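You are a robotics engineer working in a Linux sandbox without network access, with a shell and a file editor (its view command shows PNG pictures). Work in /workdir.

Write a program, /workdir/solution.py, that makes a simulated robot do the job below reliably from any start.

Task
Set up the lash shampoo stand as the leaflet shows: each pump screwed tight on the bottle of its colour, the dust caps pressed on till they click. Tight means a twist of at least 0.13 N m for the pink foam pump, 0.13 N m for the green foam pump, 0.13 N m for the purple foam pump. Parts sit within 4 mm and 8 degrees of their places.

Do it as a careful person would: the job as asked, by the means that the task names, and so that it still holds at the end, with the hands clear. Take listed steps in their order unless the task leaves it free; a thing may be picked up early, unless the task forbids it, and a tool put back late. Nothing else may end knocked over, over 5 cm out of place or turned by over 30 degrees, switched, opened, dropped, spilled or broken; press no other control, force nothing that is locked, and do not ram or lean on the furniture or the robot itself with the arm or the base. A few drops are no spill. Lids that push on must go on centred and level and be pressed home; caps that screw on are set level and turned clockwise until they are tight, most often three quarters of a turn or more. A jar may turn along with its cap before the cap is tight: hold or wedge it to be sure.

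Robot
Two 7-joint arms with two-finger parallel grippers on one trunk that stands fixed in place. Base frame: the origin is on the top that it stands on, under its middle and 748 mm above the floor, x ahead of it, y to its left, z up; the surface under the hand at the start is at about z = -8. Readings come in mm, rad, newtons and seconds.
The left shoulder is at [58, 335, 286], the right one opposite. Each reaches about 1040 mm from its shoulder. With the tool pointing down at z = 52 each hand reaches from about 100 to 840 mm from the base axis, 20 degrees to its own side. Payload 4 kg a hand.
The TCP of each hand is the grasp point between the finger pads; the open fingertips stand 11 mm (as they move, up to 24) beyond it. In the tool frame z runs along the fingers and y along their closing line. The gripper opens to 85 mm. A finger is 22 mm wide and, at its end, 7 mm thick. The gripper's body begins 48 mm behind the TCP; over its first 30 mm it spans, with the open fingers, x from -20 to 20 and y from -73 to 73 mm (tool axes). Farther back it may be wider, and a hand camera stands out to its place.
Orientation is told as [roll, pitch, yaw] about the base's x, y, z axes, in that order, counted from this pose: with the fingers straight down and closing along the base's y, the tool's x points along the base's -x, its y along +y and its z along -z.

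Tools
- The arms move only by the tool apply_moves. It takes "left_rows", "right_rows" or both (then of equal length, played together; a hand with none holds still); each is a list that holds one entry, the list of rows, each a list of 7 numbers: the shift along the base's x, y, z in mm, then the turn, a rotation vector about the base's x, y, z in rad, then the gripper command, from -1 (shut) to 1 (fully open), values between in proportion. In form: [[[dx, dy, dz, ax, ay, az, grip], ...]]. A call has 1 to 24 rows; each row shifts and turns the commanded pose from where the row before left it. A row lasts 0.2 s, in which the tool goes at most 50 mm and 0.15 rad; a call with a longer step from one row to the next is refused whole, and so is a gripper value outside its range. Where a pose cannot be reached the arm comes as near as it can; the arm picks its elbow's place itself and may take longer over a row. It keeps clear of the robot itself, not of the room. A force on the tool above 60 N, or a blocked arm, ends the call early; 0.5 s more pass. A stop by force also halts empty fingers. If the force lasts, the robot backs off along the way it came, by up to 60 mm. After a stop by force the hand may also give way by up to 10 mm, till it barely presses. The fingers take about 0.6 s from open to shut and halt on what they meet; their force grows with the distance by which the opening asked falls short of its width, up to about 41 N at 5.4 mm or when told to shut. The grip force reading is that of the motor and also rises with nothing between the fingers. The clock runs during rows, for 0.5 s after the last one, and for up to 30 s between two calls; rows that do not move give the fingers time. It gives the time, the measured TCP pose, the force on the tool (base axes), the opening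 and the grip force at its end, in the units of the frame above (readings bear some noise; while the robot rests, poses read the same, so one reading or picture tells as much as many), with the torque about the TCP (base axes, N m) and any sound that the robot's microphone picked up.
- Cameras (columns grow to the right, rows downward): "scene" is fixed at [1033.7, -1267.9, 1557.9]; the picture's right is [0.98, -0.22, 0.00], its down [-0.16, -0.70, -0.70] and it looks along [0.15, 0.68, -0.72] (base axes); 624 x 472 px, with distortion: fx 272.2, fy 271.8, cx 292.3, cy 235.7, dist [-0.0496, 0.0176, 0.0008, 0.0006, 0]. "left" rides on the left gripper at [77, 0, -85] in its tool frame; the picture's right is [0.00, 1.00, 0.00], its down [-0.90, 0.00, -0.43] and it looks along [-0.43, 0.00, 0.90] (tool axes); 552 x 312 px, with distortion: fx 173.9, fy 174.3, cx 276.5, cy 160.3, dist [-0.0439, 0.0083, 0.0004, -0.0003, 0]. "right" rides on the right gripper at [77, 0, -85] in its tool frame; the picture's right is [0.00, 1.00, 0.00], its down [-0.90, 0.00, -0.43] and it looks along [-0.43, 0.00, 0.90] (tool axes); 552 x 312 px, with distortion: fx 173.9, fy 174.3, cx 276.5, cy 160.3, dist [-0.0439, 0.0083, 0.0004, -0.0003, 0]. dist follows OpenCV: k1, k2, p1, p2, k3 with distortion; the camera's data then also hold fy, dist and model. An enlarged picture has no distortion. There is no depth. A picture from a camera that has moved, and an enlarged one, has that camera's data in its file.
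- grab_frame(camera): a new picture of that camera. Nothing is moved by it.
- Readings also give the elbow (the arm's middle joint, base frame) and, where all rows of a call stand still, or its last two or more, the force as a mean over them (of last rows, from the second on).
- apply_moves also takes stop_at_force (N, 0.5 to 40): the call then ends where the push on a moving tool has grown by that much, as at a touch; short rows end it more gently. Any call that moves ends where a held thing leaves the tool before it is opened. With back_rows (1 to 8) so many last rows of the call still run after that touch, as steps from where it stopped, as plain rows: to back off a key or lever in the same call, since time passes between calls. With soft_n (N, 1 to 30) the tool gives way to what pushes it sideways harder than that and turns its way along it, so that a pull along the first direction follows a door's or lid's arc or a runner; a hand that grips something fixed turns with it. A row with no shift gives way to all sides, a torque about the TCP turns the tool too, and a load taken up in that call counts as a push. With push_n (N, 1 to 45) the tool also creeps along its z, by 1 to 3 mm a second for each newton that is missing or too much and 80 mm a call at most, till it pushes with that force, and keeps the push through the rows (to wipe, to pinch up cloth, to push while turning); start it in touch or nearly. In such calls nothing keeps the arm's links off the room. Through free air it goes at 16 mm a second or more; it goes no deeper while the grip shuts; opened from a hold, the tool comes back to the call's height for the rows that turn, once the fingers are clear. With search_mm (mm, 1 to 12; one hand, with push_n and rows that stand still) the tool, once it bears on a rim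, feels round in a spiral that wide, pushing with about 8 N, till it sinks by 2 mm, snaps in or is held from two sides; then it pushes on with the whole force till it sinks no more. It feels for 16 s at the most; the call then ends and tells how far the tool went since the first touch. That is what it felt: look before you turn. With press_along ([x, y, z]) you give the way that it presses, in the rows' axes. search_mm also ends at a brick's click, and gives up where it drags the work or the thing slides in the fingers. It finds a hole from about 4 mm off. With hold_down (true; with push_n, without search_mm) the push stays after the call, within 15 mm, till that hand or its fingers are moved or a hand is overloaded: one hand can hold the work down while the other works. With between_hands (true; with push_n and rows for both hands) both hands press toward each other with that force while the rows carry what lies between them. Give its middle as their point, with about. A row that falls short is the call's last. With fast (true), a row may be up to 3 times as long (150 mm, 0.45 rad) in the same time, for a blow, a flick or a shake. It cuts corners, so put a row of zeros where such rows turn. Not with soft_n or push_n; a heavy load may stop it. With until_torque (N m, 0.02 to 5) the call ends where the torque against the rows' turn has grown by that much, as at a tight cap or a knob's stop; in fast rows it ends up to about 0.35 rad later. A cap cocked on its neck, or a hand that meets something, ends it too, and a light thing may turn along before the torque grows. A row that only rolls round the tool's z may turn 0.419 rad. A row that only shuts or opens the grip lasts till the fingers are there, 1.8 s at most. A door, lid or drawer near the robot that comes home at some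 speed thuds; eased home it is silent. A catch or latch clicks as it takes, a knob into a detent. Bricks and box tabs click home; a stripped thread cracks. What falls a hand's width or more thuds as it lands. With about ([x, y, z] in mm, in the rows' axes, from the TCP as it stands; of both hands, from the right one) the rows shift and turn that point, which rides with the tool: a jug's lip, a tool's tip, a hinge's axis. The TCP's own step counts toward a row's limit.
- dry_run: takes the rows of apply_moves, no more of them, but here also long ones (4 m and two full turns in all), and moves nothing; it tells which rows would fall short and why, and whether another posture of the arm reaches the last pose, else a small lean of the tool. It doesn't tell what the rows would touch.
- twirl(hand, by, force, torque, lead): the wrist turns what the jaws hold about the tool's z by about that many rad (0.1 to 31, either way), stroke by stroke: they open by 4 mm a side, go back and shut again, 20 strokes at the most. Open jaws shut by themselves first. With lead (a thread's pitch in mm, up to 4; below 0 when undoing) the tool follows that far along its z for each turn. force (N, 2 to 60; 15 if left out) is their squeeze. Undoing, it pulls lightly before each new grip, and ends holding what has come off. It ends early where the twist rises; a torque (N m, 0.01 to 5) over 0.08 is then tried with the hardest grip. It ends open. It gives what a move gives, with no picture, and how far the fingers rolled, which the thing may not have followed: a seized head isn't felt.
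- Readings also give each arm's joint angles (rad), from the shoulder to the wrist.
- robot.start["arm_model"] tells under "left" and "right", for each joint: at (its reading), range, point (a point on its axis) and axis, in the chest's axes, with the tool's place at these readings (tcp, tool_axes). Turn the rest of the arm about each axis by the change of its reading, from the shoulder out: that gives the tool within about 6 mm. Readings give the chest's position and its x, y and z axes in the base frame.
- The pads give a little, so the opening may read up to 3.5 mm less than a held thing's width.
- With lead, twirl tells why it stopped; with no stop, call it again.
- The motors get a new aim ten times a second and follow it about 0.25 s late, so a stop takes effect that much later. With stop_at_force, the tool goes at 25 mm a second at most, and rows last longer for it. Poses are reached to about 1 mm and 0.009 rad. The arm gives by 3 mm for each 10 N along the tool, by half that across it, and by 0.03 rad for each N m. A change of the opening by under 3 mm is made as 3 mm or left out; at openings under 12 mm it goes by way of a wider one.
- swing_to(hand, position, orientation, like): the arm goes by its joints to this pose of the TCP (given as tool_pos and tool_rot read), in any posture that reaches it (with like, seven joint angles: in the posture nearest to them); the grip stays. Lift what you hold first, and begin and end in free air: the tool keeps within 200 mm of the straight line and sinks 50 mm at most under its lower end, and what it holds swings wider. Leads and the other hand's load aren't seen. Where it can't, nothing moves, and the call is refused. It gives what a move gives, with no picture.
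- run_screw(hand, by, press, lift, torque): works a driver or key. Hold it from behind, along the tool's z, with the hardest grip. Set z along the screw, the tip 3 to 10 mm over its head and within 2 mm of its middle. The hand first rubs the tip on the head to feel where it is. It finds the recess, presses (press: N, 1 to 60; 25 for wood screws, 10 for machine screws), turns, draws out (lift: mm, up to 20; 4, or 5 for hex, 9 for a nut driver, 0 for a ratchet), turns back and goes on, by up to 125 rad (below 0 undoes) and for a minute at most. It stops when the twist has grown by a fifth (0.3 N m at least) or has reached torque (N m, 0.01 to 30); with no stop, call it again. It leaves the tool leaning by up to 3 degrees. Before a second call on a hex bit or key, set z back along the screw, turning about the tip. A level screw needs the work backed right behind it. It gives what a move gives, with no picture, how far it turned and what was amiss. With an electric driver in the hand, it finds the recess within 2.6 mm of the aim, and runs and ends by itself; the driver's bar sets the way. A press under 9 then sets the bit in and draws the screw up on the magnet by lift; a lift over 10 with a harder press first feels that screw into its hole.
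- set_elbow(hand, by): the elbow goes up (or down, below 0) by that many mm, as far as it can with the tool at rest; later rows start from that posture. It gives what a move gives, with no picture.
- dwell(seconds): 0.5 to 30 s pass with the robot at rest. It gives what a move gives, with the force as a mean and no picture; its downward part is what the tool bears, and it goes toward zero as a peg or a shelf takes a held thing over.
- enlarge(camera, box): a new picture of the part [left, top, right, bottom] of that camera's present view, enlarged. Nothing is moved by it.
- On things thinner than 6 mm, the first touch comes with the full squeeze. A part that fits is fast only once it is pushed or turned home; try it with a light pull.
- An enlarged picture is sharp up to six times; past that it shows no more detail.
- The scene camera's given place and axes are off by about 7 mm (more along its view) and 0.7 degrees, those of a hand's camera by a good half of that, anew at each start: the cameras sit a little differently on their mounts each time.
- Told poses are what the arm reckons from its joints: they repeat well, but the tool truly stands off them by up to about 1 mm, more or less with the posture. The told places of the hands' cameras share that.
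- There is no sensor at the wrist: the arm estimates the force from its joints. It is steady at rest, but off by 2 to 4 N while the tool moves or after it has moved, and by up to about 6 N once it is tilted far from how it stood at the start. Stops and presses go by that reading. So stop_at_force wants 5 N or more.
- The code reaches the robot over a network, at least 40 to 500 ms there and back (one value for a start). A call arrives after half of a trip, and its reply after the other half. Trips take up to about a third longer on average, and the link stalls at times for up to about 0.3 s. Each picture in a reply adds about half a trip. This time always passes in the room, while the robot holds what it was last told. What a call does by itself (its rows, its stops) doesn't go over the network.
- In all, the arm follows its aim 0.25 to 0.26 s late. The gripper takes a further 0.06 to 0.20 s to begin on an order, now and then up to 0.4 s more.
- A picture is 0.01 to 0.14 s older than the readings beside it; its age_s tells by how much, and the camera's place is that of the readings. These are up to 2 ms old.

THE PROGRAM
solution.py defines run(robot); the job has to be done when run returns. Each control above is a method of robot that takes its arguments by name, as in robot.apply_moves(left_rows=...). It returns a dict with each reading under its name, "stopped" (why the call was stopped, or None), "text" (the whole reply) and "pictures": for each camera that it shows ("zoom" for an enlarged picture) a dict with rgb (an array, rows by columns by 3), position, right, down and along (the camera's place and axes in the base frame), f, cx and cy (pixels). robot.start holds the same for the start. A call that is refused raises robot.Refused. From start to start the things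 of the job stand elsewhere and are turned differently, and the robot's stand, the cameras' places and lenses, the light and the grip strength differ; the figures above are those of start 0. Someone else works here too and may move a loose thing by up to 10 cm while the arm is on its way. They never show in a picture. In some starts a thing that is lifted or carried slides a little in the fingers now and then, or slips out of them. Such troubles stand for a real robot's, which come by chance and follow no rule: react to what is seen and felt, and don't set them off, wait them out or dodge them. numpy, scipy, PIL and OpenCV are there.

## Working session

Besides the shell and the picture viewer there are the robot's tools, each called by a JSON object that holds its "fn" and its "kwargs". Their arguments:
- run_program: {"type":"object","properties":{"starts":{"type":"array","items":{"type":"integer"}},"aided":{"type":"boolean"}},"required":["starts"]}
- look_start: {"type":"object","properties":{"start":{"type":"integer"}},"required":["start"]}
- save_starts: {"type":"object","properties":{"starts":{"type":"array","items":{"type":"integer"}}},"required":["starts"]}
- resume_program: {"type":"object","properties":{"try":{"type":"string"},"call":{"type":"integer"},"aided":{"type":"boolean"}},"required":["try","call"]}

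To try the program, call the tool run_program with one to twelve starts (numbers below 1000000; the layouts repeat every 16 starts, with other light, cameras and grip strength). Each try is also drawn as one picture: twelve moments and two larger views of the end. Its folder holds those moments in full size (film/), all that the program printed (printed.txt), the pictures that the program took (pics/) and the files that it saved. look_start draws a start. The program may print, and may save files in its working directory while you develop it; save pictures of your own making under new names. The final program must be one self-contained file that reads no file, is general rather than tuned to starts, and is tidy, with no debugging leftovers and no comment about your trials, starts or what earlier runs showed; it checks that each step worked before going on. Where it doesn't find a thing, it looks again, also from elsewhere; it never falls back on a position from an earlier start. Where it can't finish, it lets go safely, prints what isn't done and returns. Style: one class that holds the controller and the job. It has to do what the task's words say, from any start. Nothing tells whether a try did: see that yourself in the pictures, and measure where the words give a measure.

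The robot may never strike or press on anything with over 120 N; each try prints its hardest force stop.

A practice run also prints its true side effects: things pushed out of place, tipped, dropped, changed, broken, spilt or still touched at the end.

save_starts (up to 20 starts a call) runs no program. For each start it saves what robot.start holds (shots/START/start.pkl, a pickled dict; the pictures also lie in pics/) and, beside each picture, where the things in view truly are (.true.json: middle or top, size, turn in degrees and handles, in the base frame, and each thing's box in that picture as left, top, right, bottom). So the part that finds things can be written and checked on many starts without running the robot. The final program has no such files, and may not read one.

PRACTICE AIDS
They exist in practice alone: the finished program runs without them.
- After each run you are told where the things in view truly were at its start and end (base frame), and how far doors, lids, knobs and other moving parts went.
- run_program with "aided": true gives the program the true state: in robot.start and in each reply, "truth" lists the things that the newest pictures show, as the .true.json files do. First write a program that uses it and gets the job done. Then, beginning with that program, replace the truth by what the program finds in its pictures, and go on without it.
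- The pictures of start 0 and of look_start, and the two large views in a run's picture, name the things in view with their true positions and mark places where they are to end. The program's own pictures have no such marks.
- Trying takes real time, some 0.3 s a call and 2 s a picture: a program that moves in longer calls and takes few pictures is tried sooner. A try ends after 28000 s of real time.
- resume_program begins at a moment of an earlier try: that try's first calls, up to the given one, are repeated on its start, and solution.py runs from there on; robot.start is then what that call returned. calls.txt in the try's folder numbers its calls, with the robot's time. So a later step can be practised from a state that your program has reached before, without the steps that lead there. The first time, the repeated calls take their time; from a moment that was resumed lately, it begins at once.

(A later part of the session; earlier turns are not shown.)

```bash
cd /workdir; wc -l src/*; cat mk.sh; cat src/00_head.py src/10_motion.py
```

```text
   400 src/00_head.py
   286 src/10_motion.py
   154 src/20_grasp.py
    91 src/30_camera.py
   114 src/35_fit.py
    61 src/38_depth.py
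   167 src/40_find.py
   164 src/45_locate.py
   200 src/50_handle.py
   188 src/60_job.py
    36 src/dev_exp.py
   143 src/dev_log.py
    17 src/dev_truth.py
    11 src/x0.py
    19 src/x1.py
    30 src/x2.py
  2081 total
#!/bin/bash
# ./mk.sh            dev build;  ./mk.sh final ; ./mk.sh RUN CALL  resume build
cd /workdir/src
if [ "$1" = final ]; then cat [0-9]*.py > ../solution.py
else cat [0-9]*.py dev_log.py > ../solution.py; [ -n "$2" ] && echo "RESUME = ('$1', $2)" >> ../solution.py; fi
python3 -m py_compile ../solution.py && wc -l ../solution.py
"""Sets up the lash shampoo stand in the leaflet's order: bottles, pumps, dust caps, brushes.

Lengths are in mm, angles in rad. Poses are 4 x 4 matrices in the base frame. Every loose part
is a body of revolution, given by its foot point and its axis; a "station" is a distance from
the foot along that axis.
"""
import contextlib
import functools
import itertools
import re
from types import SimpleNamespace as Record

import cv2
import numpy as np
from scipy import ndimage
from scipy.optimize import least_squares
from scipy.spatial import ConvexHull
from scipy.spatial.distance import cdist
from scipy.spatial.transform import Rotation

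HANDS = ("left", "right")
SIDES, OTHER = {"left": 1, "right": -1}, {"left": "right", "right": "left"}
COLOURS = ("pink", "green", "purple")
UP = np.array([0.0, 0.0, 1.0])
TOOL_DOWN = np.diag([-1.0, 1.0, -1.0])
UPPER_ARM, FOREARM, WRIST_TO_TCP, ELBOW_OUT = 420.8, 314.3, 309.5, 0.45

# A hand camera in its tool frame (right, down, along, place), and a line of sight that clears the fingers.
CAMERA_MOUNT = np.array([[0, -0.9027, -0.4303, 77], [1, 0, 0, 0], [0, -0.4303, 0.9027, -85], [0, 0, 0, 1.0]])
SIGHT_LINE = np.array([-0.2, 0.0, 0.98])
PICTURE_SIZE, CONTRAST_UNIT = (552, 312), 10000
# The survey goes on at a height above all that stands on the table; its stops are x, y and an outward lean.
SAFE_HEIGHT = 340.0
SURVEY_STOPS = {
    "left": ((330, 300, 0), (440, 480, 0), (480, 340, 0), (600, 480, 0.2), (740, 400, 0.35), (620, 290, 0.2),
             (720, 180, 0.35), (520, 160, 0)),
    "right": ((230, -390, 0), (250, -250, 0), (400, -380, 0), (400, -190, -0.1), (560, -240, 0.1), (660, -110, 0.3),
              (480, -60, 0), (330, -70, 0)),
}

# Maps of the table top cover these x and y.
MAP_CELL = 2.0
MAP_X, MAP_Y = np.arange(40, 1120, MAP_CELL), np.arange(-560, 860, MAP_CELL)

# The stand, in a frame on the middle of its top.
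STAND_SIZE = np.array([210.0, 90.0, 32.0])
POCKETS = ((-68.0, 12.0), (0.0, 12.0), (68.0, 12.0))
DOTS = ((-68.0, -26.0), (0.0, -26.0), (68.0, -26.0))
BRUSH_HOLES = ((-34.0, -28.0), (34.0, -28.0))
POCKET_RADIUS, DOT_RADIUS, BRUSH_HOLE_RADIUS, POCKET_DEPTH = 20.7, 5.0, 5.3, 24.5

# The trays, in a frame on the table under their middle.
TRAY_SIZE, TRAY_FLOOR, TRAY_RIM = np.array([250.0, 280.0]), 6.0, 12.0
RACK_SIZE, RACK_Y, RACK_HOLES, RACK_HOLE_RADIUS = np.array([220.0, 44.0, 82.0]), 70.0, (-72.0, 0.0, 72.0), 11.5
SOCKETS, SOCKET_RADII, SOCKET_HEIGHT = ((-40.0, 60.0), (40.0, 60.0)), (6.2, 10.0), 30.0

# The leaflet's board, in a frame under the middle of its lower edge.
LEAFLET_SIZE, LEAFLET_SLOPE = np.array([420.0, 297.0, 8.0]), np.radians(63)

# Each kind of part as a stack of cylinders: first station, last station, radius.
SHAPES = {
    "bottle": ((0, 80, 20.0), (80, 95, 15.0)),
    "pump": ((0, 52, 2.1), (52, 68, 10.0), (68, 86.5, 18.5), (86.5, 93.5, 14.6), (93.5, 115, 13.0)),
    "cap": ((0, 34, 17.5),),
    "brush": ((0, 78, 5.0), (78, 98, 7.5)),
}
# The same more finely, for the cameras: station, radius, and whether that circle shows as a line.
PROFILES = {
    "bottle": ((0, 18, 0), (2, 19.8, 0), (37, 20.1, 1), (67, 20.1, 1), (75.3, 19.8, 0), (79, 18.3, 0), (81, 14.3, 0),
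               (95, 14.7, 0), (95, 11.8, 1)),
    "pump": ((0, 2.2, 1), (53, 2.3, 0), (53, 4.3, 1), (62.5, 10, 0), (68.5, 10, 0), (68.5, 18.5, 1), (85, 18.7, 0),
             (86, 17.9, 0), (86, 14.8, 1), (92.2, 14.7, 0), (93, 13.6, 0), (93, 7, 0), (104.7, 7, 0),
             (104.7, 10.3, 1), (113.8, 10.4, 0)),
    "cap": ((0, 17.3, 1), (33.2, 17.1, 1)),
    "brush": ((0, 3.2, 0), (58, 4.8, 1), (75.7, 5.2, 1), (88.7, 7.6, 0), (94, 7, 0), (98, 3.2, 0)),
}
# How each kind may rest: the station by which it is spotted, its height over the table, the axis's upward part.
RESTS = {
    "bottle": ((86, 90, 1.0), (19, 23, 0.0)),
    "pump": ((77, 23, 0.0), (77, 23, -0.3), (77, 91, 1.0), (77, 41, -1.0)),
    "cap": ((33, 36, 1.0), (17, 20, 0.0)),
    "brush": ((88, 94, 1.0), (50, 8, 0.0)),
}
# The same for a part that has fallen onto other things or leans on them.
ODD_RESTS = {
    "bottle": ((86, 118, 1.0), (86, 105, 0.9), (86, 75, 0.7), (86, 50, 0.35), (19, 52, 0.0), (19, 45, -0.4), (19, 80, -1.0)),
    "pump": ((77, 25, -0.6), (77, 35, -0.85), (77, 45, 0.5), (77, 52, 0.0), (77, 60, -0.7), (77, 80, 0.85), (77, 102, 0.0),
             (77, 112, 0.85), (77, 118, 0.3), (77, 105, -0.8)),
    "cap": ((33, 65, 1.0), (17, 50, 0.0), (33, 115, 1.0), (17, 100, 0.0), (33, 141, 1.0), (17, 125, 0.0)),
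    "brush": ((50, 37, 0.0), (50, 24, 0.35), (50, 24, -0.35), (50, 45, 0.75), (50, 45, -0.75), (50, 75, 0.8), (50, 95, 0.0)),
}
# The rough hue of each colour; the dots on the stand tell it more exactly.
HUES = {"pink": 0.3, "green": -2.25, "purple": 1.0}
# Where the pads may take each kind: station, width there, reluctance. Only the first serves to fit it.
HOLDS = {
    "bottle": ((62.0, 40.0, 0.0), (40.0, 40.0, 0.5), (88.0, 30.0, 2.0), (15.0, 40.0, 2.0)),
    "pump": ((77.5, 37.0, 0.0), (109.0, 20.5, 3.5), (38.0, 4.5, 3.5), (15.0, 4.5, 4.5)),
    "cap": ((21.0, 35.0, 0.0), (13.0, 35.0, 0.5)),
    "brush": ((62.0, 11.0, 0.0), (40.0, 10.0, 1.0), (15.0, 9.0, 2.0)),
}
BRACING_HOLDS = ((45.0, 40.0, 0.0), (55.0, 40.0, 0.0), (64.0, 40.0, 0.0))
CAP_FLIP = np.array([[1, 0, 0, 0], [0, -1, 0, 0], [0, 0, -1, 33.2], [0, 0, 0, 1]])
SQUEEZE = {"bottle": 10.0, "pump": 10.0, "cap": 4.5, "brush": 10.0}
# Each kind's seat: the height of its foot over the stand's top, and the way down to it from where it first enters.
SEAT_HEIGHT = {"bottle": -24.5, "pump": -8.5, "cap": 74.0, "brush": -24.0}
SEAT_WAY = {"bottle": 24.5, "pump": 79.0, "cap": 29.0, "brush": 24.0}
# The gap that is kept from things on the way, and how far each kind may slide down in the fingers.
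MARGIN, SAG = 14.0, {"bottle": 24.0, "pump": 0.0, "cap": 0.0, "brush": 10.0}
PUSH_LENGTHS = (20.0, 40.0)
# A pump is turned by its shoulder while the fingertips bear on its collar and keep it level. The other hand
# holds the bottle; where it can't, a harder push jams the bottle in its pocket.
THREAD_TRAVEL, THREAD_TURNS, COLLAR_TOP, SHOULDER_WIDTH = 4.5, 1.5, 86.5, 29.2
TIGHT_TWIST, SCREW_PUSH, JAM_PUSH, CAP_PUSH = 0.13, 15.0, 45.0, 45.0
# Scores of a fit from which a thing may be there, is taken to be there, and needs no second thought.
HINT, SEEN, SURE = 0.1, 0.2, 0.3
ATTEMPTS = 9


class Trouble(Exception):
    """A step did not work out."""


def unit(v):
    v = np.asarray(v, float)
    return v / np.maximum(np.linalg.norm(v, axis=-1, keepdims=True), 1e-9)


def norm(v):
    return np.linalg.norm(v, axis=-1)


def turn_matrix(rotvec):
    rotvec = np.asarray(rotvec, float)
    return Rotation.from_rotvec(rotvec.reshape(-1, 3)).as_matrix().reshape(rotvec.shape[:-1] + (3, 3))


def yaw_matrix(angle):
    return turn_matrix(np.multiply.outer(angle, UP))


def heading(angle):
    return np.stack([np.cos(angle), np.sin(angle), np.zeros_like(angle, float)], -1)


def make_pose(position, axes):
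    position, axes = np.asarray(position, float), np.asarray(axes, float)
    pose = np.zeros(np.broadcast_shapes(position.shape[:-1], axes.shape[:-2]) + (4, 4))
    pose[..., :3, :3], pose[..., :3, 3], pose[..., 3, 3] = axes, position, 1.0
    return pose


def shifted(pose, by):
    return make_pose(pose[..., :3, 3] + by, pose[..., :3, :3])


def transform(pose, points):
    """Points (n x 3) given in the frame of each pose, in the outer frame."""
    return np.asarray(points, float) @ np.swapaxes(pose[..., :3, :3], -1, -2) + pose[..., None, :3, 3]


def axis_frame(axis):
    """Axes whose z is the given one and whose x is as near to straight up as it can be."""
    x = UP - axis * axis[2] if abs(axis[2]) < 0.95 else np.array([1.0, 0, 0]) - axis * axis[0]
    x = unit(x)
    return np.stack([x, np.cross(axis, x), axis], -1)


def zyz_angles(axes):
    """The turns about z, the new y and the newest z that lead to these axes."""
    return np.stack([np.arctan2(axes[..., 1, 2], axes[..., 0, 2]), np.arccos(np.clip(axes[..., 2, 2], -1, 1)),
                     np.arctan2(axes[..., 2, 1], -axes[..., 2, 0])], -1)


def turn_between(poses, pose):
    """The angles by which poses are turned from another."""
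    return np.arccos(np.clip(((poses[..., :3, :3] * pose[:3, :3]).sum((-2, -1)) - 1) / 2, -1, 1))


def distinct(options, pose_of, count, shift=60):
    """The first options whose poses differ clearly from those before them."""
    chosen = []
    for option in options:
        pose = pose_of(option)
        if len(chosen) < count and all(turn_between(pose, other) > 0.25 or norm(pose[:3, 3] - other[:3, 3]) > shift for other in chosen):
            chosen.append(pose)
            yield option


def pose_steps(path):
    """Shifts and rotation vectors between successive poses."""
    turns = path[1:, :3, :3] @ np.swapaxes(path[:-1, :3, :3], -1, -2)
    return np.hstack([np.diff(path[:, :3, 3], axis=0), Rotation.from_matrix(turns).as_rotvec()])


def leg(start, goal, stride):
    """The rows of a straight move that starts and ends gently."""
    whole = pose_steps(np.array([start, goal]))[0]
    count = int(np.ceil(1.2 * max(norm(whole[:3]) / stride, norm(whole[3:]) / 0.14)))
    weights = np.r_[0.45, np.ones(count - 1), 0.45] if count > 2 else np.ones(max(count, 1))
    return np.outer(weights / weights.sum(), whole)


def fingertip(opening):
    """How far the fingertips stand beyond the TCP."""
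    return np.sqrt(57.0 ** 2 - (opening / 2 - 5.8) ** 2) - 32.6


def hand_spheres(opening):
    """Spheres (x, y, z, radius) in the tool frame that cover the fingers, hand, camera and wrist."""
    half, tip = opening / 2, fingertip(opening)
    finger = [(x, half + 3.5, tip - back, 3.6) for x in (-8, 0, 8) for back in (3, 11)]
    finger += [(x, half + 6, tip - back, 6.5) for x in (-5, 5) for back in (20, 31)]
    finger += [(x, half + 11, tip - 45, 13) for x in (-7, 7)]
    finger += [(0, (half + 78) / 2, tip - 60, 14), (0, 53 + opening / 8, -68, 13), (0, 24, -72, 24)]
    body = [(0, 0, -70, 22), (0, 0, -102, 42), (-42, 0, -100, 24), (80, 0, -90, 20), (56, 0, -106, 16),
            (64, -28, -135, 24), (64, 0, -135, 24), (64, 28, -135, 24), (48, 0, -165, 24)]
    body += [(0, 0, z, 44) for z in (-140, -180, -220, -260)] + [(0, 0, -305, 54)]
    return np.array(finger + [(x, -y, z, r) for x, y, z, r in finger] + body, float)


@functools.cache
def part_spheres(kind):
    """Spheres (x, y, z, radius) in a part's own frame that roughly fill it."""
    spheres = []
    for first, last, radius in SHAPES[kind]:
        inset = min(radius, (last - first) / 2)
        count = int((last - first - 2 * inset) / 10) + 2
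        spheres += [(0, 0, s, radius) for s in np.unique(np.linspace(first + inset, last - inset, count))]
    return np.array(spheres, float)


def placed(pose, spheres):
    return np.column_stack([transform(pose, spheres[:, :3]), spheres[:, 3]])


def apart(covers, cover):
    """The least gap between each of several sets of spheres and one other set, all given as middles and radii."""
    gaps = (cdist(covers[0].reshape(-1, 3), cover[0]) - cover[1]).min(1)
    return (gaps.reshape(covers[0].shape[:-1]) - covers[1]).min(-1)


def ring(x, y, z, radius):
    """Points and tangents (n x 6) of a level circle."""
    out = heading(np.linspace(0, 2 * np.pi, int(8 + 1.6 * radius), endpoint=False))
    return np.hstack([(x, y, z) + radius * out, np.cross(UP, out)])


def rectangle(x, y, z, size):
    """Points and tangents (n x 6) of a level rectangle."""
    corners = (x, y, z) + np.array([(-1, -1, 0), (1, -1, 0), (1, 1, 0), (-1, 1, 0)]) * (size[0] / 2, size[1] / 2, 0)
    return np.array([(*point, *unit(b - a)) for a, b in zip(corners, np.roll(corners, -1, 0))
                     for point in np.linspace(a, b, int(norm(b - a) / 8))[1:-1]])


def leaflet_board():
    axes = turn_matrix([LEAFLET_SLOPE, 0, 0])
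    return make_pose(axes[:, 1] * LEAFLET_SIZE[1] / 2, axes)


@functools.cache
def fixed_boxes(kind):
    """The boxes that make up the stand, a tray or the leaflet: the pose of each one's middle and half its size."""
    def box(x, y, top, size):
        return make_pose([x, y, top - size[2] / 2], np.eye(3)), np.array(size) / 2

    if kind == "stand":
        return [box(0, 0, 0, STAND_SIZE)]
    if kind == "leaflet":
        return [(leaflet_board(), LEAFLET_SIZE / 2), box(0, 160, 220, (LEAFLET_SIZE[0], 70, 220))]
    if kind == "sockets":
        return [box(x, y, SOCKET_HEIGHT, (18, 18, SOCKET_HEIGHT)) for x, y in SOCKETS]
    if kind == "rack":
        legs = [box(side * (RACK_SIZE[0] / 2 - 2), RACK_Y, RACK_SIZE[2], (4, *RACK_SIZE[1:])) for side in (-1, 1)]
        return legs + [box(0, RACK_Y, RACK_SIZE[2], (*RACK_SIZE[:2], 4))]
    boxes = [box(0, 0, TRAY_FLOOR, (*TRAY_SIZE, TRAY_FLOOR))]
    for side in (-1, 1):
        boxes += [box(side * (TRAY_SIZE[0] / 2 - 2), 0, TRAY_RIM, (4, TRAY_SIZE[1], TRAY_RIM)),
                  box(0, side * (TRAY_SIZE[1] / 2 - 2), TRAY_RIM, (TRAY_SIZE[0], 4, TRAY_RIM))]
    return boxes


@functools.cache
def fixed_edges(kind):
    """The edges of the stand, a tray or the leaflet that show from above, in its own frame."""
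    if kind == "leaflet":
        edges = rectangle(0, 0, 0, LEAFLET_SIZE)
        return np.hstack([transform(leaflet_board(), edges[:, :3]), edges[:, 3:] @ leaflet_board()[:3, :3].T])
    if kind == "stand":
        circles = ((POCKETS, POCKET_RADIUS), (DOTS, DOT_RADIUS), (BRUSH_HOLES, BRUSH_HOLE_RADIUS))
        return np.vstack([rectangle(0, 0, 0, STAND_SIZE)]
                         + [ring(x, y, 0, radius) for places, radius in circles for x, y in places])
    if kind == "sockets":
        return np.vstack([ring(x, y, SOCKET_HEIGHT, radius) for x, y in SOCKETS for radius in SOCKET_RADII])
    if kind == "rack":
        return np.vstack([rectangle(0, RACK_Y, RACK_SIZE[2], RACK_SIZE)]
                         + [ring(x, RACK_Y, RACK_SIZE[2], RACK_HOLE_RADIUS) for x in RACK_HOLES])
    return np.vstack([rectangle(0, 0, TRAY_RIM, TRAY_SIZE), rectangle(0, 0, TRAY_RIM, TRAY_SIZE - 6),
                      rectangle(0, 0, 0, TRAY_SIZE)])


def part_edges(kind, eye):
    """The outline and the lines of a part that an eye sees; all in the part's frame."""
    profile = np.array(PROFILES[kind], float)
    stations, radii = np.r_[0, profile[:, 0], profile[-1, 0]], np.r_[0, profile[:, 1], 0]
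< truncated lines 329-457 >
...t)} slipped out of the fingers")

    @staticmethod
    def name(part):
        return f"{part.colour} {part.kind}" if part.colour else part.kind

    def set_jaws(self, hand, opening):
        self.opening[hand] = float(np.clip(opening, 0, 85))
        self.play(hand, np.zeros((1, 6)))
        return self.state[hand + "_opening"]

    def move(self, hand, goal, stride=40.0, **options):
        """Moves straight to a pose nearby."""
        return self.play(hand, leg(self.pose(hand), goal, stride), **options)

    def lower(self, hand, goal, force=6.0):
        """Moves straight toward a pose till the tool meets something; tells whether it did."""
        for _ in range(4):
            before, idle = self.pose(hand)[:3, 3], np.array(self.state[hand + "_contact_force"])
            stopped = self.move(hand, goal, 10.0, stop_at_force=force)["stopped"]
            pushed = np.dot(idle - self.state[hand + "_contact_force"], unit(goal[:3, 3] - before))
            if pushed > force + 1 or not stopped:
                return pushed > force + 1
            if norm(self.pose(hand)[:3, 3] - before) < 1.0:
                break
        return True

    def settle(self, hand, goal):
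        """Moves to a pose and takes out what the arm misses it by."""
        for _ in range(3):
            self.move(hand, goal, 25.0)
            miss = pose_steps(np.array([self.pose(hand), goal]))[0]
            if norm(miss[:3]) < 0.35 and norm(miss[3:]) < 0.005:
                break

    # ------------------------------------------------------------------ reach and room

    def shoulder(self, hand):
        return np.array(self.state["chest position"]) + (60.0, 330.0 if hand == "left" else -330.0, 0.0)

    def links(self, hand, angles):
        """The joints' points and axes, and the tool's pose, for sets of joint angles."""
        model = self.arm_model[hand]
        moved = make_pose(self.state["chest position"], np.transpose(self.state["chest axes"]))
        points, axes = [], []
        for k, (point, axis) in enumerate(zip(np.array(model["point"]), unit(model["axis"]))):
            turn = turn_matrix(np.multiply.outer(angles[..., k] - model["at"][k], axis))
            moved = moved @ make_pose(point - turn @ point, turn)
            points.append(transform(moved, [point])[..., 0, :])
            axes.append(moved[..., :3, :3] @ axis)
        return Record(points=np.stack(points, -2), axes=np.stack(axes, -2), elbow=points[3], wrist=points[5],
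                      tool=moved @ make_pose(model["tcp"], np.transpose(model["tool_axes"])))

    def posture(self, hand, poses):
        """Roughly, the arm's reach, elbow, wrist and joint angles for tool poses, with the elbow up and out.

        The angles come in two sets, the second with the wrist flipped."""
        side = SIDES[hand]
        wrist = poses[..., :3, 3] - WRIST_TO_TCP * poses[..., :3, 2]
        line = wrist - self.shoulder(hand)
        reach, ahead = norm(line), unit(line)
        along = np.minimum((reach ** 2 + UPPER_ARM ** 2 - FOREARM ** 2) / (2 * reach), UPPER_ARM - 0.5)
        left = unit(np.cross(UP, ahead))
        bulge = unit(np.cross(ahead, left) + ELBOW_OUT * side * left)
        upper = along[..., None] * ahead + np.sqrt(UPPER_ARM ** 2 - along ** 2)[..., None] * bulge
        hinge = np.cross(bulge, ahead)
        upper_axes, fore_axes = (np.stack([np.cross(hinge, link), hinge, link], -1) for link in (unit(upper), unit(line - upper)))
        flex = np.arccos(np.clip((upper_axes * fore_axes)[..., 2:].sum(-2), -1, 1))
        in_forearm = np.swapaxes(fore_axes, -1, -2) @ poses[..., :3, :3] * (-1, -1, 1)
        angles = np.concatenate([zyz_angles(upper_axes), flex, zyz_angles(in_forearm)], -1)
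        flipped = (angles - np.pi * np.sign(angles) * (0, 0, 0, 0, 1, 0, 1)) * (1, 1, 1, 1, 1, -1, 1)
        return Record(reach=reach, elbow=self.shoulder(hand) + upper, wrist=wrist, tool=poses,
                      angles=np.array([angles, flipped]) * (-side, 1, side, 1, side, 1, side))

    def solve(self, hand, pose, angles):
        """The joint angles, near to the given ones, that take the tool to a pose or as near to it as they can."""
        low, high = np.transpose(self.arm_model[hand]["range"])
        for _ in range(12):
            arm = self.links(hand, angles)
            rates = np.hstack([np.cross(arm.axes, arm.tool[:3, 3] - arm.points), 300 * arm.axes])
            miss = pose_steps(np.array([arm.tool, pose]))[0] * (1, 1, 1, 300, 300, 300)
            if norm(miss) < 0.05:
                break
            change = rates @ np.linalg.solve(rates.T @ rates + (40 + 30 * norm(miss)) * np.eye(6), miss)
            angles = np.clip(angles + change / max(1, norm(change) / 0.4), low + (0.02, 0.02, 0.02, 0.15, 0.02, 0.02, 0.02), high - 0.02)
        return angles

    @staticmethod
    def strain(posture):
        """For either set of angles: zero for an easy posture, rising to one at the joints' ends."""
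        azimuth, _, _, _, twist, bend, roll = np.moveaxis(np.abs(posture.angles), -1, 0)
        return functools.reduce(np.maximum, [0, (posture.reach - 670) / 58, (340 - posture.reach) / 75, (azimuth - 2.3) / 0.6,
                                             twist - 1.6, (bend - 1.65) / 0.33, (0.55 - bend) / 0.35, (roll - 2.3) / 0.6])

    def boxes(self, skip):
        return [(pose @ middle, half) for kind, pose in self.fixed.items() if kind not in skip
                for middle, half in fixed_boxes(kind)["floor" in skip and kind.endswith("tray"):]]

    def overhang(self, points):
        """How far points lie outside the stretch of table on which the things of the job stand."""
        corners = np.vstack([transform(pose, half * np.array([(-1, -1, 0), (1, -1, 0), (1, 1, 0), (-1, 1, 0)]))
                             for pose, half in self.boxes(())])
        sides = ConvexHull(corners[:, :2]).equations
        return (points[..., :2] @ sides[:, :2].T + sides[:, 2]).max(-1)

    def gaps(self, points, skip=()):
        """Distance from points to the nearest thing in the room but for the parts, or named things, to skip."""
        flat = points.reshape(-1, 3)
        if len(flat) == 0:
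            return points[..., 0]
        gap = flat[:, 2] - (-np.inf if "floor" in skip else self.table)
        if self.field is not None:
            cells = np.rint((flat - self.field.origin) / self.field.cell).astype(int)
            inside = np.all((cells >= 0) & (cells < self.field.distance.shape), axis=1)
            gap[inside] = np.minimum(gap[inside], self.field.distance[tuple(cells[inside].T)])
        low = np.flatnonzero(flat[:, 2] < self.table + 380)
        near, near_gap = flat[low], gap[low]
        for pose, half in self.boxes(skip):
            outside = np.abs((near - pose[:3, 3]) @ pose[:3, :3]) - half
            near_gap = np.minimum(near_gap, norm(np.maximum(outside, 0)) + np.minimum(outside.max(1), 0))
        for part in self.parts:
            if part.foot is None or any(part is other for other in skip):
                continue
            close = np.flatnonzero(norm(near - part.foot) < 210)
            station = (near[close] - part.foot) @ part.axis
            radial = norm(near[close] - part.foot - np.outer(station, part.axis))
            for first, last, radius in SHAPES[part.kind]:
                a, b = np.maximum(first - station, station - last), radial - radius
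                distance = np.hypot(np.maximum(a, 0), np.maximum(b, 0)) + np.minimum(np.maximum(a, b), 0)
                near_gap[close] = np.minimum(near_gap[close], distance)
        gap[low] = near_gap
        return gap.reshape(points.shape[:-1])

    @staticmethod
    def cover(arm, opening, load=None):
        """Middles and radii of spheres round hand, forearm and load (spheres in the tool frame) in each posture.

        The farther a piece is from the fingertips, the more it is asked to keep away."""
        spheres = hand_spheres(opening)
        radii = spheres[:, 3] + np.clip(-spheres[:, 2] - 25, 0, 200) * 0.05
        if load is not None:
            spheres, radii = np.vstack([spheres, load]), np.r_[radii, load[:, 3]]
        share = np.array([0.15, 0.3, 0.5, 0.75, 1.0])[:, None]
        forearm = arm.wrist[..., None, :] * (1 - share) + arm.elbow[..., None, :] * share
        return np.concatenate([transform(arm.tool, spheres[:, :3]), forearm], -2), np.r_[radii, 60, 60, 65, 65, 70]

    def room(self, arm, opening, skip=(), load=None):
        """The least gap between an arm and the things in the room, in each posture."""
        points, radii = self.cover(arm, opening, load)
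        return (self.gaps(points, skip) - radii).min(-1)

    def load(self, hand):
        held = self.held[hand]
        return placed(held.in_hand, part_spheres(held.part.kind)) if held else np.zeros((0, 4))

    # ------------------------------------------------------------------ routes

    def within_reach(self, hand, pose):
        """The pose, shifted level toward or away from the shoulder as far as the arm needs."""
        line = self.posture(hand, pose).wrist - self.shoulder(hand)
        level = norm(line[:2])
        limits = np.sqrt(np.maximum(np.array([330.0, 705.0]) ** 2 - line[2] ** 2, 150.0 ** 2))
        return shifted(pose, np.r_[line[:2] / level, 0] * (np.clip(level, *limits) - level))

    def clearance(self, hand, arm):
        """Like room, for a hand with its present opening and load, and with the other arm where it now is."""
        other, held = OTHER[hand], self.held[hand]
        in_the_way = self.cover(self.links(other, self.angles(other)), self.state[other + "_opening"], self.load(other))
        opening, load = self.state[hand + "_opening"], self.load(hand)
        sagged = self.gaps(transform(arm.tool, load[:, :3]) - UP * (SAG[held.part.kind] if held else 0)) - load[:, 3]
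        return np.min([self.room(arm, opening, load=load), apart(self.cover(arm, opening, load), in_the_way),
                       sagged.min(-1, initial=np.inf)], 0)

    def stops_between(self, hand, first, last):
        """Joint angles, without the first, that cut a swing into short ones whose ends lie in a line."""
        stops = np.linspace(first, last, int(np.abs(last - first)[:6].max() / 1.0) + 2)
        tools = self.links(hand, stops).tool
        line = make_pose(np.linspace(tools[0, :3, 3], tools[-1, :3, 3], len(stops)), tools[:, :3, :3])
        return [self.solve(hand, self.within_reach(hand, pose), angles) for pose, angles in zip(line[1:-1], stops[1:-1])] + [last]

    def route(self, hand, goal, then):
        """The joint angles at the stops of a free way to a pose: a low one, that keeps a load over the table."""
        onward = self.posture(hand, np.array([goal, *then]))
        costs = self.strain(onward).max(1) ** 2 + 0.05 * np.abs(onward.angles[:, 0] - self.angles(hand)).max(1)
        joints = np.array([self.angles(hand), self.solve(hand, goal, onward.angles[costs.argmin(), 0])])
        ends = self.links(hand, joints).tool
        if norm(ends[1, :3, 3] - goal[:3, 3]) > 3:
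            return None
        at_ends, best, best_cost = self.clearance(hand, self.links(hand, joints)) - 1.5, None, np.inf
        for rank, (lift, back) in enumerate([(None, 0), *itertools.product((0, 30, 60, 120, 190, 270), (0, 70))]):
            if rank / 3 >= best_cost:
                break
            rises = np.zeros(2) if lift is None else ends[:, 2, 3].max() + lift - ends[:, 2, 3]
            corners = shifted(ends, np.outer(rises, UP) - back * ends[:, :3, 2] * (1, 1, 0))
            first, last = (self.solve(hand, self.within_reach(hand, corner), angles) if rise else angles
                           for corner, rise, angles in zip(corners, rises, joints))
            stops = [joints[0]]
            for corner in (first, last, joints[1]):
                stops += self.stops_between(hand, stops[-1], corner) if norm(corner - stops[-1]) > 0 else []
            arm = self.links(hand, np.vstack([joints] + [np.linspace(a, b, int(norm(b - a) / 0.03) + 3) for a, b in zip(stops, stops[1:])]))
            gaps, path = self.clearance(hand, arm), arm.tool[:, :3, 3]
            wanted = np.minimum((at_ends + cdist(path, ends[:, :3, 3]) / 5).min(1), MARGIN - 1.5)
            cost = rank / 3 + max((wanted - gaps).max(), 0)
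            if self.held[hand]:
                cost += max(self.overhang(path).max() - max(*self.overhang(path[:2]), -90) - 30, 0) / 20
            if gaps.min() >= min(4, *at_ends) and cost < best_cost:
                best, best_cost = stops[1:], cost
        return best

    def can_follow(self, hand, poses):
        """Whether the arm can go straight through these poses from where it is."""
        steps = pose_steps(np.array([self.pose(hand), *poses]))
        return "fall short" not in self.robot.dry_run(**self.rows(hand, steps))["text"]

    def go(self, hand, goal, then=()):
        """Swings an arm to a pose; tells whether it got there and can go on through the poses in 'then'."""
        stops = self.route(hand, goal, then)
        for angles in stops or ():
            pose = self.links(hand, angles).tool
            try:
                reply = self.call("swing_to", hand=hand, position=pose[:3, 3].tolist(), like=angles.tolist(),
                                  orientation=Rotation.from_matrix(pose[:3, :3] @ TOOL_DOWN).as_euler("xyz").tolist())
            except self.robot.Refused:
                return False
            self.check_grip(hand)
            if reply["stopped"]:
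                raise Trouble(f"the {hand} arm was stopped on its way: {reply['stopped']}")
        return stops is not None and (len(then) == 0 or self.can_follow(hand, then))

    def park(self, hand):
        """Takes a hand out to its side, clear of the other one."""
        side = SIDES[hand]
        if hand not in self.parked:
            poses = make_pose([330, side * 520, SAFE_HEIGHT + 20], yaw_matrix(np.radians(np.arange(0, 360, 45))) @ TOOL_DOWN)
            rolls = self.posture(hand, poses).angles[0, :, 6]
            if not any(self.go(hand, pose) for pose in poses[np.argsort(np.abs(rolls - self.angles(hand)[6] / 2))[:3]]):
                raise Trouble(f"the {hand} arm found no way out to its side")
            self.parked.add(hand)

    def travel(self, hand, goal, then=(), opening=None):
        """Like go, with the other hand out of the way; at the end, empty jaws are set to an opening."""
        self.park(OTHER[hand])
        self.parked.discard(hand)
        if not self.go(hand, goal, then):
            return False
        if opening not in (None, self.opening[hand]) and not self.held[hand]:
            self.set_jaws(hand, opening)
        return True

    def effort(self, hand, poses):
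        """The largest turn of a joint on the way to each pose."""
        arm = self.posture(hand, poses)
        return np.choose(self.strain(arm).argmin(0), np.abs(arm.angles - self.angles(hand)).max(-1))
```

```bash
cd /workdir; cat src/20_grasp.py src/30_camera.py
```

```text
    # ------------------------------------------------------------------ planning grasps

    @staticmethod
    def part_pose(part):
        return make_pose(part.foot, axis_frame(part.axis))

    @staticmethod
    def grip_poses(grip, rolls):
        """Tool poses in a part's frame. The fingers slant from the part's axis, with the camera on either
        side, and meet the axis 'depth' beyond the TCP; at roll 0 the hand stands out along the part's x."""
        z = np.array([-np.sin(grip.slant), 0.0, -np.cos(grip.slant)])
        y = np.array([0.0, grip.side, 0.0])
        pose = make_pose(UP * grip.station - z * grip.depth, np.stack([np.cross(y, z), y, z], -1))
        return make_pose(np.zeros(3), yaw_matrix(rolls)) @ pose

    @staticmethod
    def grips(kind, holds, slants, lying, play=11.0, hands=HANDS):
        """The ways for the hands to grip a part at these holds and slants (degrees)."""
        depths = {"bottle": (6, 11, 16), "pump": (6, 11, 16), "cap": (10, 15), "brush": (19, 22, 25)}[kind]
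        for hand, (station, width, reluctance), slant, side in itertools.product(hands, holds, np.radians(slants), (1, -1)):
            for depth in (depths if width > 25 or kind == "brush" else (16, 21)) if lying else (10 if kind == "cap" else 6,):
                yield Record(hand=hand, station=station, width=width, opening=width + play, slant=slant, side=side,
                             depth=depth, cost=reluctance + 0.08 * depth)

    def rate(self, hand, poses, ways, opening, skip, load=None, least=0.8):
        """The cost of standing at each pose and of the straight ways (shifts) to and from it."""
        stops = np.stack([poses] + [shifted(poses, way * share) for way in ways for share in (0.25, 0.6, 1.0)], 1)
        strain = self.strain(self.posture(hand, stops)).max(-1).min(0)
        cost = np.full(len(poses), np.inf)
        able = np.flatnonzero(strain < 1)
        able = able[self.room(self.posture(hand, poses[able]), opening, skip, load) > least]
        gap = self.room(self.posture(hand, stops[able]), opening, skip, load)
        gap = np.minimum(gap[:, 0], gap[:, 1:].min(1, initial=np.inf) - 1)
        tight = 3 * np.exp(-np.maximum(gap, 0) / 3) + 1.5 * np.exp(-np.maximum(gap, 0) / 12)
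        cost[able] = np.where(gap > least, 2.5 * strain[able] ** 2 + tight, np.inf)
        return cost

    def rate_picks(self, grip, poses, skip):
        return grip.cost + self.rate(grip.hand, poses, [-60 * poses[:, :3, 2]], grip.opening, skip)

    def seat_options(self, hand, kind, in_hand, width, seat):
        """Tool poses that stand a held part on a seat of the stand, and their costs."""
        foot = transform(self.fixed["stand"], [seat])[0]
        poses = make_pose(foot, yaw_matrix(np.radians(np.arange(0, 360, 10.0)))) @ np.linalg.inv(in_hand)
        return poses, self.rate(hand, poses, [UP * (SEAT_WAY[kind] + SAG[kind] + MARGIN), -50 * poses[:, :3, 2]], width + 10, [])

    def rate_seating(self, grip, kind, seat):
        in_hand = np.linalg.inv(self.grip_poses(grip, 0.0))
        return self.seat_options(grip.hand, kind, in_hand, grip.width, seat)[1].min() + 1.2 * grip.slant ** 2

    @staticmethod
    def staleness(part, poses):
        """An added cost for tool poses like those that were of no use with a part."""
        return sum(4 * np.exp(-(turn_between(poses, earlier) / 0.35) ** 2 - (norm(poses[:, :3, 3] - earlier[:3, 3]) / 25) ** 2)
                   for earlier in part.tried)

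    def grasps(self, part, seat=None, play=11.0):
        """Grasps, the best first, by which a part can be put on a seat in one go; with no seat, lifted at all."""
        lying, holds = abs(part.axis[2]) < 0.7, HOLDS[part.kind]
        rolls = np.radians(np.arange(-45, 46, 7.5) if lying else np.arange(0, 360, 15.0))
        if lying:
            slants = range(30, 151, 12) if seat is None else (25, 35, 45, 55, 65, 78, 90)
        else:
            slants = (0, 12, 24, 34, 44, 55) if part.axis[2] > 0 else (125, 135, 145)
        found, seating = [], {}
        for grip in self.grips(part.kind, holds if seat is None else holds[:1], slants, lying, play):
            poses = self.part_pose(part) @ self.grip_poses(grip, rolls)
            costs = self.rate_picks(grip, poses, [part]) + (3 * rolls ** 2 if lying else 0)
            if seat is None:
                costs += 1.5 * np.arccos(np.clip(-poses[:, 2, 2], -1, 1)) ** 2
            elif np.isfinite(costs).any():
                key = grip.hand, grip.slant, grip.side
                seating[key] = seating[key] if key in seating else self.rate_seating(grip, part.kind, seat)
                costs += seating[key]
            costs += self.staleness(part, poses)
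            found += [Record(grip=grip, pose=pose, cost=cost) for pose, cost in zip(poses, costs) if np.isfinite(cost)]
        return sorted(found, key=lambda grasp: grasp.cost)

    def way_out(self, part, grasp):
        """The shifts by which a gripped part is drawn clear of what stands over it, if there are any."""
        if part.axis[2] > 0.9:
            return [unit(UP + part.axis) * (95 if part.kind == "pump" else 45)]
        hand, width = grasp.grip.hand, grasp.grip.width
        load = placed(np.linalg.inv(grasp.pose) @ self.part_pose(part), part_spheres(part.kind))
        least = min(1.0, self.room(self.posture(hand, shifted(grasp.pose, UP * 6)), width, [part], load) - 1.5)
        best, best_cost = None, np.inf
        for rise, distance in itertools.product((18, 8), (0, 25, 50, 80, 115)):
            for aside in distance * heading(np.radians(np.arange(0, 360, 30.0 if distance else 360.0))):
                corners = np.array([UP * rise, UP * rise + aside, UP * 85 + aside])
                arm = self.posture(hand, shifted(grasp.pose, np.vstack([np.linspace(a, b, 9) for a, b in zip(corners, corners[1:])])))
                gaps = self.room(arm, width, [part], load)
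                cost = distance / 40 + 3 * np.exp(-gaps.min() / 5) + 3 * np.exp(-gaps[9:].min() / 5)
                if gaps.min() > least and cost < best_cost and self.strain(arm).max(-1).min() < 1:
                    best, best_cost = list(corners), cost
        return best

    def pushes(self, part):
        """Pushes with the shut fingertips, the best first, that move a part toward free room."""
        spheres = placed(self.part_pose(part), part_spheres(part.kind))
        shifts = np.vstack([length * heading(np.radians(np.arange(0, 360, 20.0))) for length in PUSH_LENGTHS])
        moved = spheres[:, :3] + shifts[:, None, None] * np.linspace(0.25, 1, 4)[:, None, None]
        gaps = np.minimum(self.gaps(moved, [part, "floor"]) - spheres[:, 3], 20)
        headroom = np.minimum(self.gaps(part.seen_at + shifts + UP * 55, [part, "floor"]), 55)
        gains = (gaps[:, -1].mean(1) + 2 * np.minimum(gaps.min(2), 3).mean(1) + headroom / 2
                 - np.maximum(self.overhang(moved[:, -1]).max(1) + 40, 0) / 3)
        leans = np.vstack([np.zeros(3), 0.55 * heading(np.radians(np.arange(30, 360, 60.0)))]
                          + [lean * heading(np.radians([210, 240, 270, 300, 330])) for lean in (0.85, 1.1)])
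        places, found = list(itertools.product(spheres[::-2], (-0.2, 0.4), (0, 12))), []
        for rank, k in enumerate(np.argsort(-gains)):
            way = unit(shifts[k])
            for quarter, hand in itertools.product(range(4), HANDS):
                axes = yaw_matrix(np.arctan2(way[1], way[0])) @ turn_matrix(leans) @ yaw_matrix(quarter * np.pi / 2) @ TOOL_DOWN
                tips = np.array([sphere[:3] + UP * height * sphere[3] - way * (sphere[3] + (14, 10)[quarter % 2] + back)
                                 for sphere, height, back in places])
                poses = make_pose(tips[:, None] - fingertip(0) * axes[:, :, 2] + np.outer(5 * norm(leans) ** 2, way), axes).reshape(-1, 4, 4)
                ways = np.repeat([shifts[k] + way * (back + 3) for _, _, back in places], len(axes), 0)
                costs = np.add.outer([2 * height + back / 6 - sphere[3] / 8 for sphere, height, back in places], 2 * norm(leans)).ravel()
                costs += self.rate(hand, poses, [-60 * poses[:, :3, 2]], 0.0, []) + self.staleness(part, poses) - gains[k] / 4
                able = np.isfinite(costs)
                costs[able] += self.rate(hand, poses[able], [ways[able]], 0.0, [part])
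                found += [Record(hand=hand, pose=poses[i], way=ways[i], cost=costs[i]) for i in np.flatnonzero(np.isfinite(costs))]
            if rank > 5 and len(found) > 20:
                break
        return sorted(found, key=lambda push: push.cost)

    def rest_options(self, hand, seat):
        """Tool poses that set the held part down, first those on a tray nearby from where it goes on well."""
        held = self.held[hand]
        kind, station = held.part.kind, HOLDS[held.part.kind][0][0]
        spots = np.array([(x, y, self.table + 3) for x in MAP_X[::20] for y in MAP_Y[::20]])
        spots = spots[self.overhang(spots) < -55]
        spots[:, 2] += TRAY_FLOOR * (self.gaps(spots) < 0)
        turns = yaw_matrix(np.radians(np.arange(0, 360, 22.5)))
        spheres, options = part_spheres(kind), []
        for lying in (True, False) if kind in ("bottle", "cap") else (True,):
            frames = turns @ axis_frame(heading(0.0)) if lying else turns
            offsets = lying * (UP * spheres[:, 3].max() - station * frames[:, :, 2])
            rests = make_pose(spots[:, None] + offsets, frames).reshape(-1, 4, 4)
            rests = rests[(self.gaps(transform(shifted(rests, UP * 20), spheres[:, :3])) - spheres[:, 3]).min(1) > 15]
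            standing_out = -np.linalg.inv(held.in_hand)[:3, 2]
            roll = make_pose(np.zeros(3), yaw_matrix(-np.arctan2(standing_out[1], standing_out[0])))
            poses = rests @ roll @ np.linalg.inv(held.in_hand)
            costs = 0.6 * self.rate(hand, poses, [UP * 50, -50 * poses[:, :3, 2]], held.width + 10, [])
            costs += sum(norm(poses[:, :2, 3] - end[:2, 3]) for end in (self.pose(hand), self.fixed["stand"])) / 170
            costs += (self.gaps(poses[:, :3, 3] * (1, 1, 0) + UP * (self.table + 3)) > 0) * (1.0 if kind == "pump" else 4.0)
            keep = np.argsort(costs)[:min(250, np.isfinite(costs).sum())]
            onward = np.full(len(keep), 30.0)
            for grip in self.grips(kind, HOLDS[kind][:1], (40, 55, 78) if lying else (0, 30), lying):
                seating = self.rate_seating(grip, kind, seat)
                if np.isfinite(seating) and len(keep):
                    onward = np.minimum(onward, seating + self.rate_picks(grip, rests[keep] @ self.grip_poses(grip, 0.0), []))
            options += zip(costs[keep] + onward, poses[keep])
        return [pose for _, pose in sorted(options, key=lambda option: option[0])]

    # ------------------------------------------------------------------ cameras

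    def camera_pose(self, view):
        return view.told @ self.camera_error[view.hand]

    def project(self, view, points):
        """Pixels (column, row) of points in a picture; far outside it for points behind the camera."""
        pose = self.camera_pose(view)
        local = (points - pose[:3, 3]) @ pose[:3, :3]
        return local[..., :2] * view.f / np.maximum(local[..., 2:], 1e-3) + view.centre

    def rays(self, view, pixels):
        local = np.concatenate([(pixels - view.centre) / view.f, np.ones(pixels.shape[:-1] + (1,))], -1)
        return unit(local @ self.camera_pose(view)[:3, :3].T)

    def picture(self, hand, box):
        """An undistorted picture of a part of the hand camera's view."""
        shot = self.call("enlarge", camera=hand, box=[int(round(v)) for v in box])["pictures"]["zoom"]
        told = make_pose(shot["position"], np.column_stack([shot["right"], shot["down"], shot["along"]]))
        return self.prepare(Record(hand=hand, rgb=np.asarray(shot["rgb"]), f=shot["f"], told=told, tool=self.pose(hand),
                                   centre=np.array([shot["cx"], shot["cy"]]), opening=self.state[hand + "_opening"]))

    def prepare(self, view):
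        """Adds to a picture its edges and their noise, and where the fingers are in it."""
        view.edges = np.rint(edge_map(view.rgb)).astype(np.int16)
        view.noise = max(float(np.percentile(norm(view.edges[::3, ::3]), 35)), 0.002 * CONTRAST_UNIT)
        spheres = hand_spheres(view.opening)
        spheres = spheres[spheres[:, 2] > -80]
        view.fingers, view.load = placed(view.tool, spheres), placed(view.tool, self.load(view.hand))
        view.clear = np.pad(np.ones(np.subtract(view.rgb.shape[:2], 8), np.uint8), 4)
        for sphere, pixel in zip(view.fingers, self.project(view, view.fingers[:, :3])):
            radius = view.f * (1.2 * sphere[3] + 3) / ((sphere[:3] - view.told[:3, 3]) @ view.told[:3, 2])
            cv2.circle(view.clear, [int(v) for v in pixel], int(radius), 0, -1)
        return view

    def look(self, hand, target, radius):
        """A picture that is enlarged on a ball around a point."""
        lens = self.lenses[hand]
        size = np.array(PICTURE_SIZE, float)
        local = transform(np.linalg.inv(self.pose(hand) @ CAMERA_MOUNT), [target])[0]
        middle = local[:2] / max(local[2], 20) * lens["f"] + (lens["cx"], lens["cy"])
        half = size / 2 * np.clip(2 * radius * lens["f"] / max(local[2], 20) / size[1], 1 / 6, 1)
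        middle = np.clip(middle, half, size - half)
        return self.picture(hand, [*(middle - half), *(middle + half)])

    def vantages(self, hand, target, distance, sights):
        """Tool poses from which the camera sees a point clear of the fingers, their costs, and which sights they miss."""
        yaws = yaw_matrix(np.radians(np.arange(0, 360, 20.0)))
        leans = np.vstack([np.zeros(3)] + [lean * heading(np.radians(np.arange(0, 360, 45.0))) for lean in (0.3, 0.6)])
        axes = (turn_matrix(leans)[:, None] @ yaws @ TOOL_DOWN).reshape(-1, 3, 3)
        poses = np.concatenate([make_pose(target - axes @ (CAMERA_MOUNT[:3, 3] + far * SIGHT_LINE), axes)
                                for far in (distance, distance + 70)])
        cost = self.rate(hand, poses, [], 85.0, [], self.load(hand), 18.0) + np.repeat([0.0, 1.5], len(axes))
        poses, cost = poses[np.isfinite(cost)], cost[np.isfinite(cost)]
        missed = [self.hidden(eye, sights, [part for part in self.parts if part.foot is not None and norm(part.seen_at - target) < 50])
                  for eye in (poses @ CAMERA_MOUNT)[:, :3, 3]]
        return poses, cost, np.reshape(missed, (len(poses), len(sights)))

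    def look_around(self, hand, target, distance, radius, count, sights=None, by_turning=False):
        """Pictures of a place from several sides; 'by_turning' also turns the camera widely between them."""
        poses, cost, missed = self.vantages(hand, target, distance, np.array([target + 25 * UP]) if sights is None else sights)
        directions, wanted, views = poses[:, :3, :3] @ SIGHT_LINE, np.ones(missed.shape[1]), []
        for _ in range(count + 5):
            total = cost + 10 * missed @ wanted / max(wanted.sum(), 1e-9) + 0.5 * self.effort(hand, poses) + 3 * (1 + directions[:, 2])
            if len(views) == count or not np.isfinite(total).any():
                break
            best = np.argmin(total)
            alike = np.arccos(np.clip(directions @ directions[best], -1, 1))
            turned = turn_between(poses, poses[best])
            if self.travel(hand, poses[best], opening=85.0):
                views.append(self.look(hand, target, radius))
                wanted *= np.where(missed[best], 1.0, 0.4)
                cost = cost + 6 * np.exp(-(alike / 0.4) ** 2) + (10 * np.exp(-(turned / 1.3) ** 2) if by_turning else 0)
            cost[turned < 0.5] = np.inf
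        return views

    def survey(self, hand):
        """Pairs of wide pictures, and enlarged ones, from well above the hand's side of the table."""
        side, pairs, close = SIDES[hand], [], []
        for x, y, lean in SURVEY_STOPS[hand]:
            outward = np.array([x, y, 0]) - self.shoulder(hand)
            yaw = side * max(0.0, side * np.arctan2(outward[1], outward[0]) + 0.15)
            axes = yaw_matrix(yaw) @ turn_matrix([0, -lean, 0]) @ TOOL_DOWN
            stop, pair = make_pose([x, y, SAFE_HEIGHT], axes), []
            for shift, left in ((-22, 6), (22, 256)):
                if self.travel(hand, shifted(stop, shift * axes[:, 1]), opening=85.0):
                    pair.append(self.picture(hand, [0, 0, 552, 312]))
                    close.append(self.picture(hand, [left, 15, left + 290, 180]))
            pairs += [pair] if len(pair) == 2 else []
        return pairs, close
```

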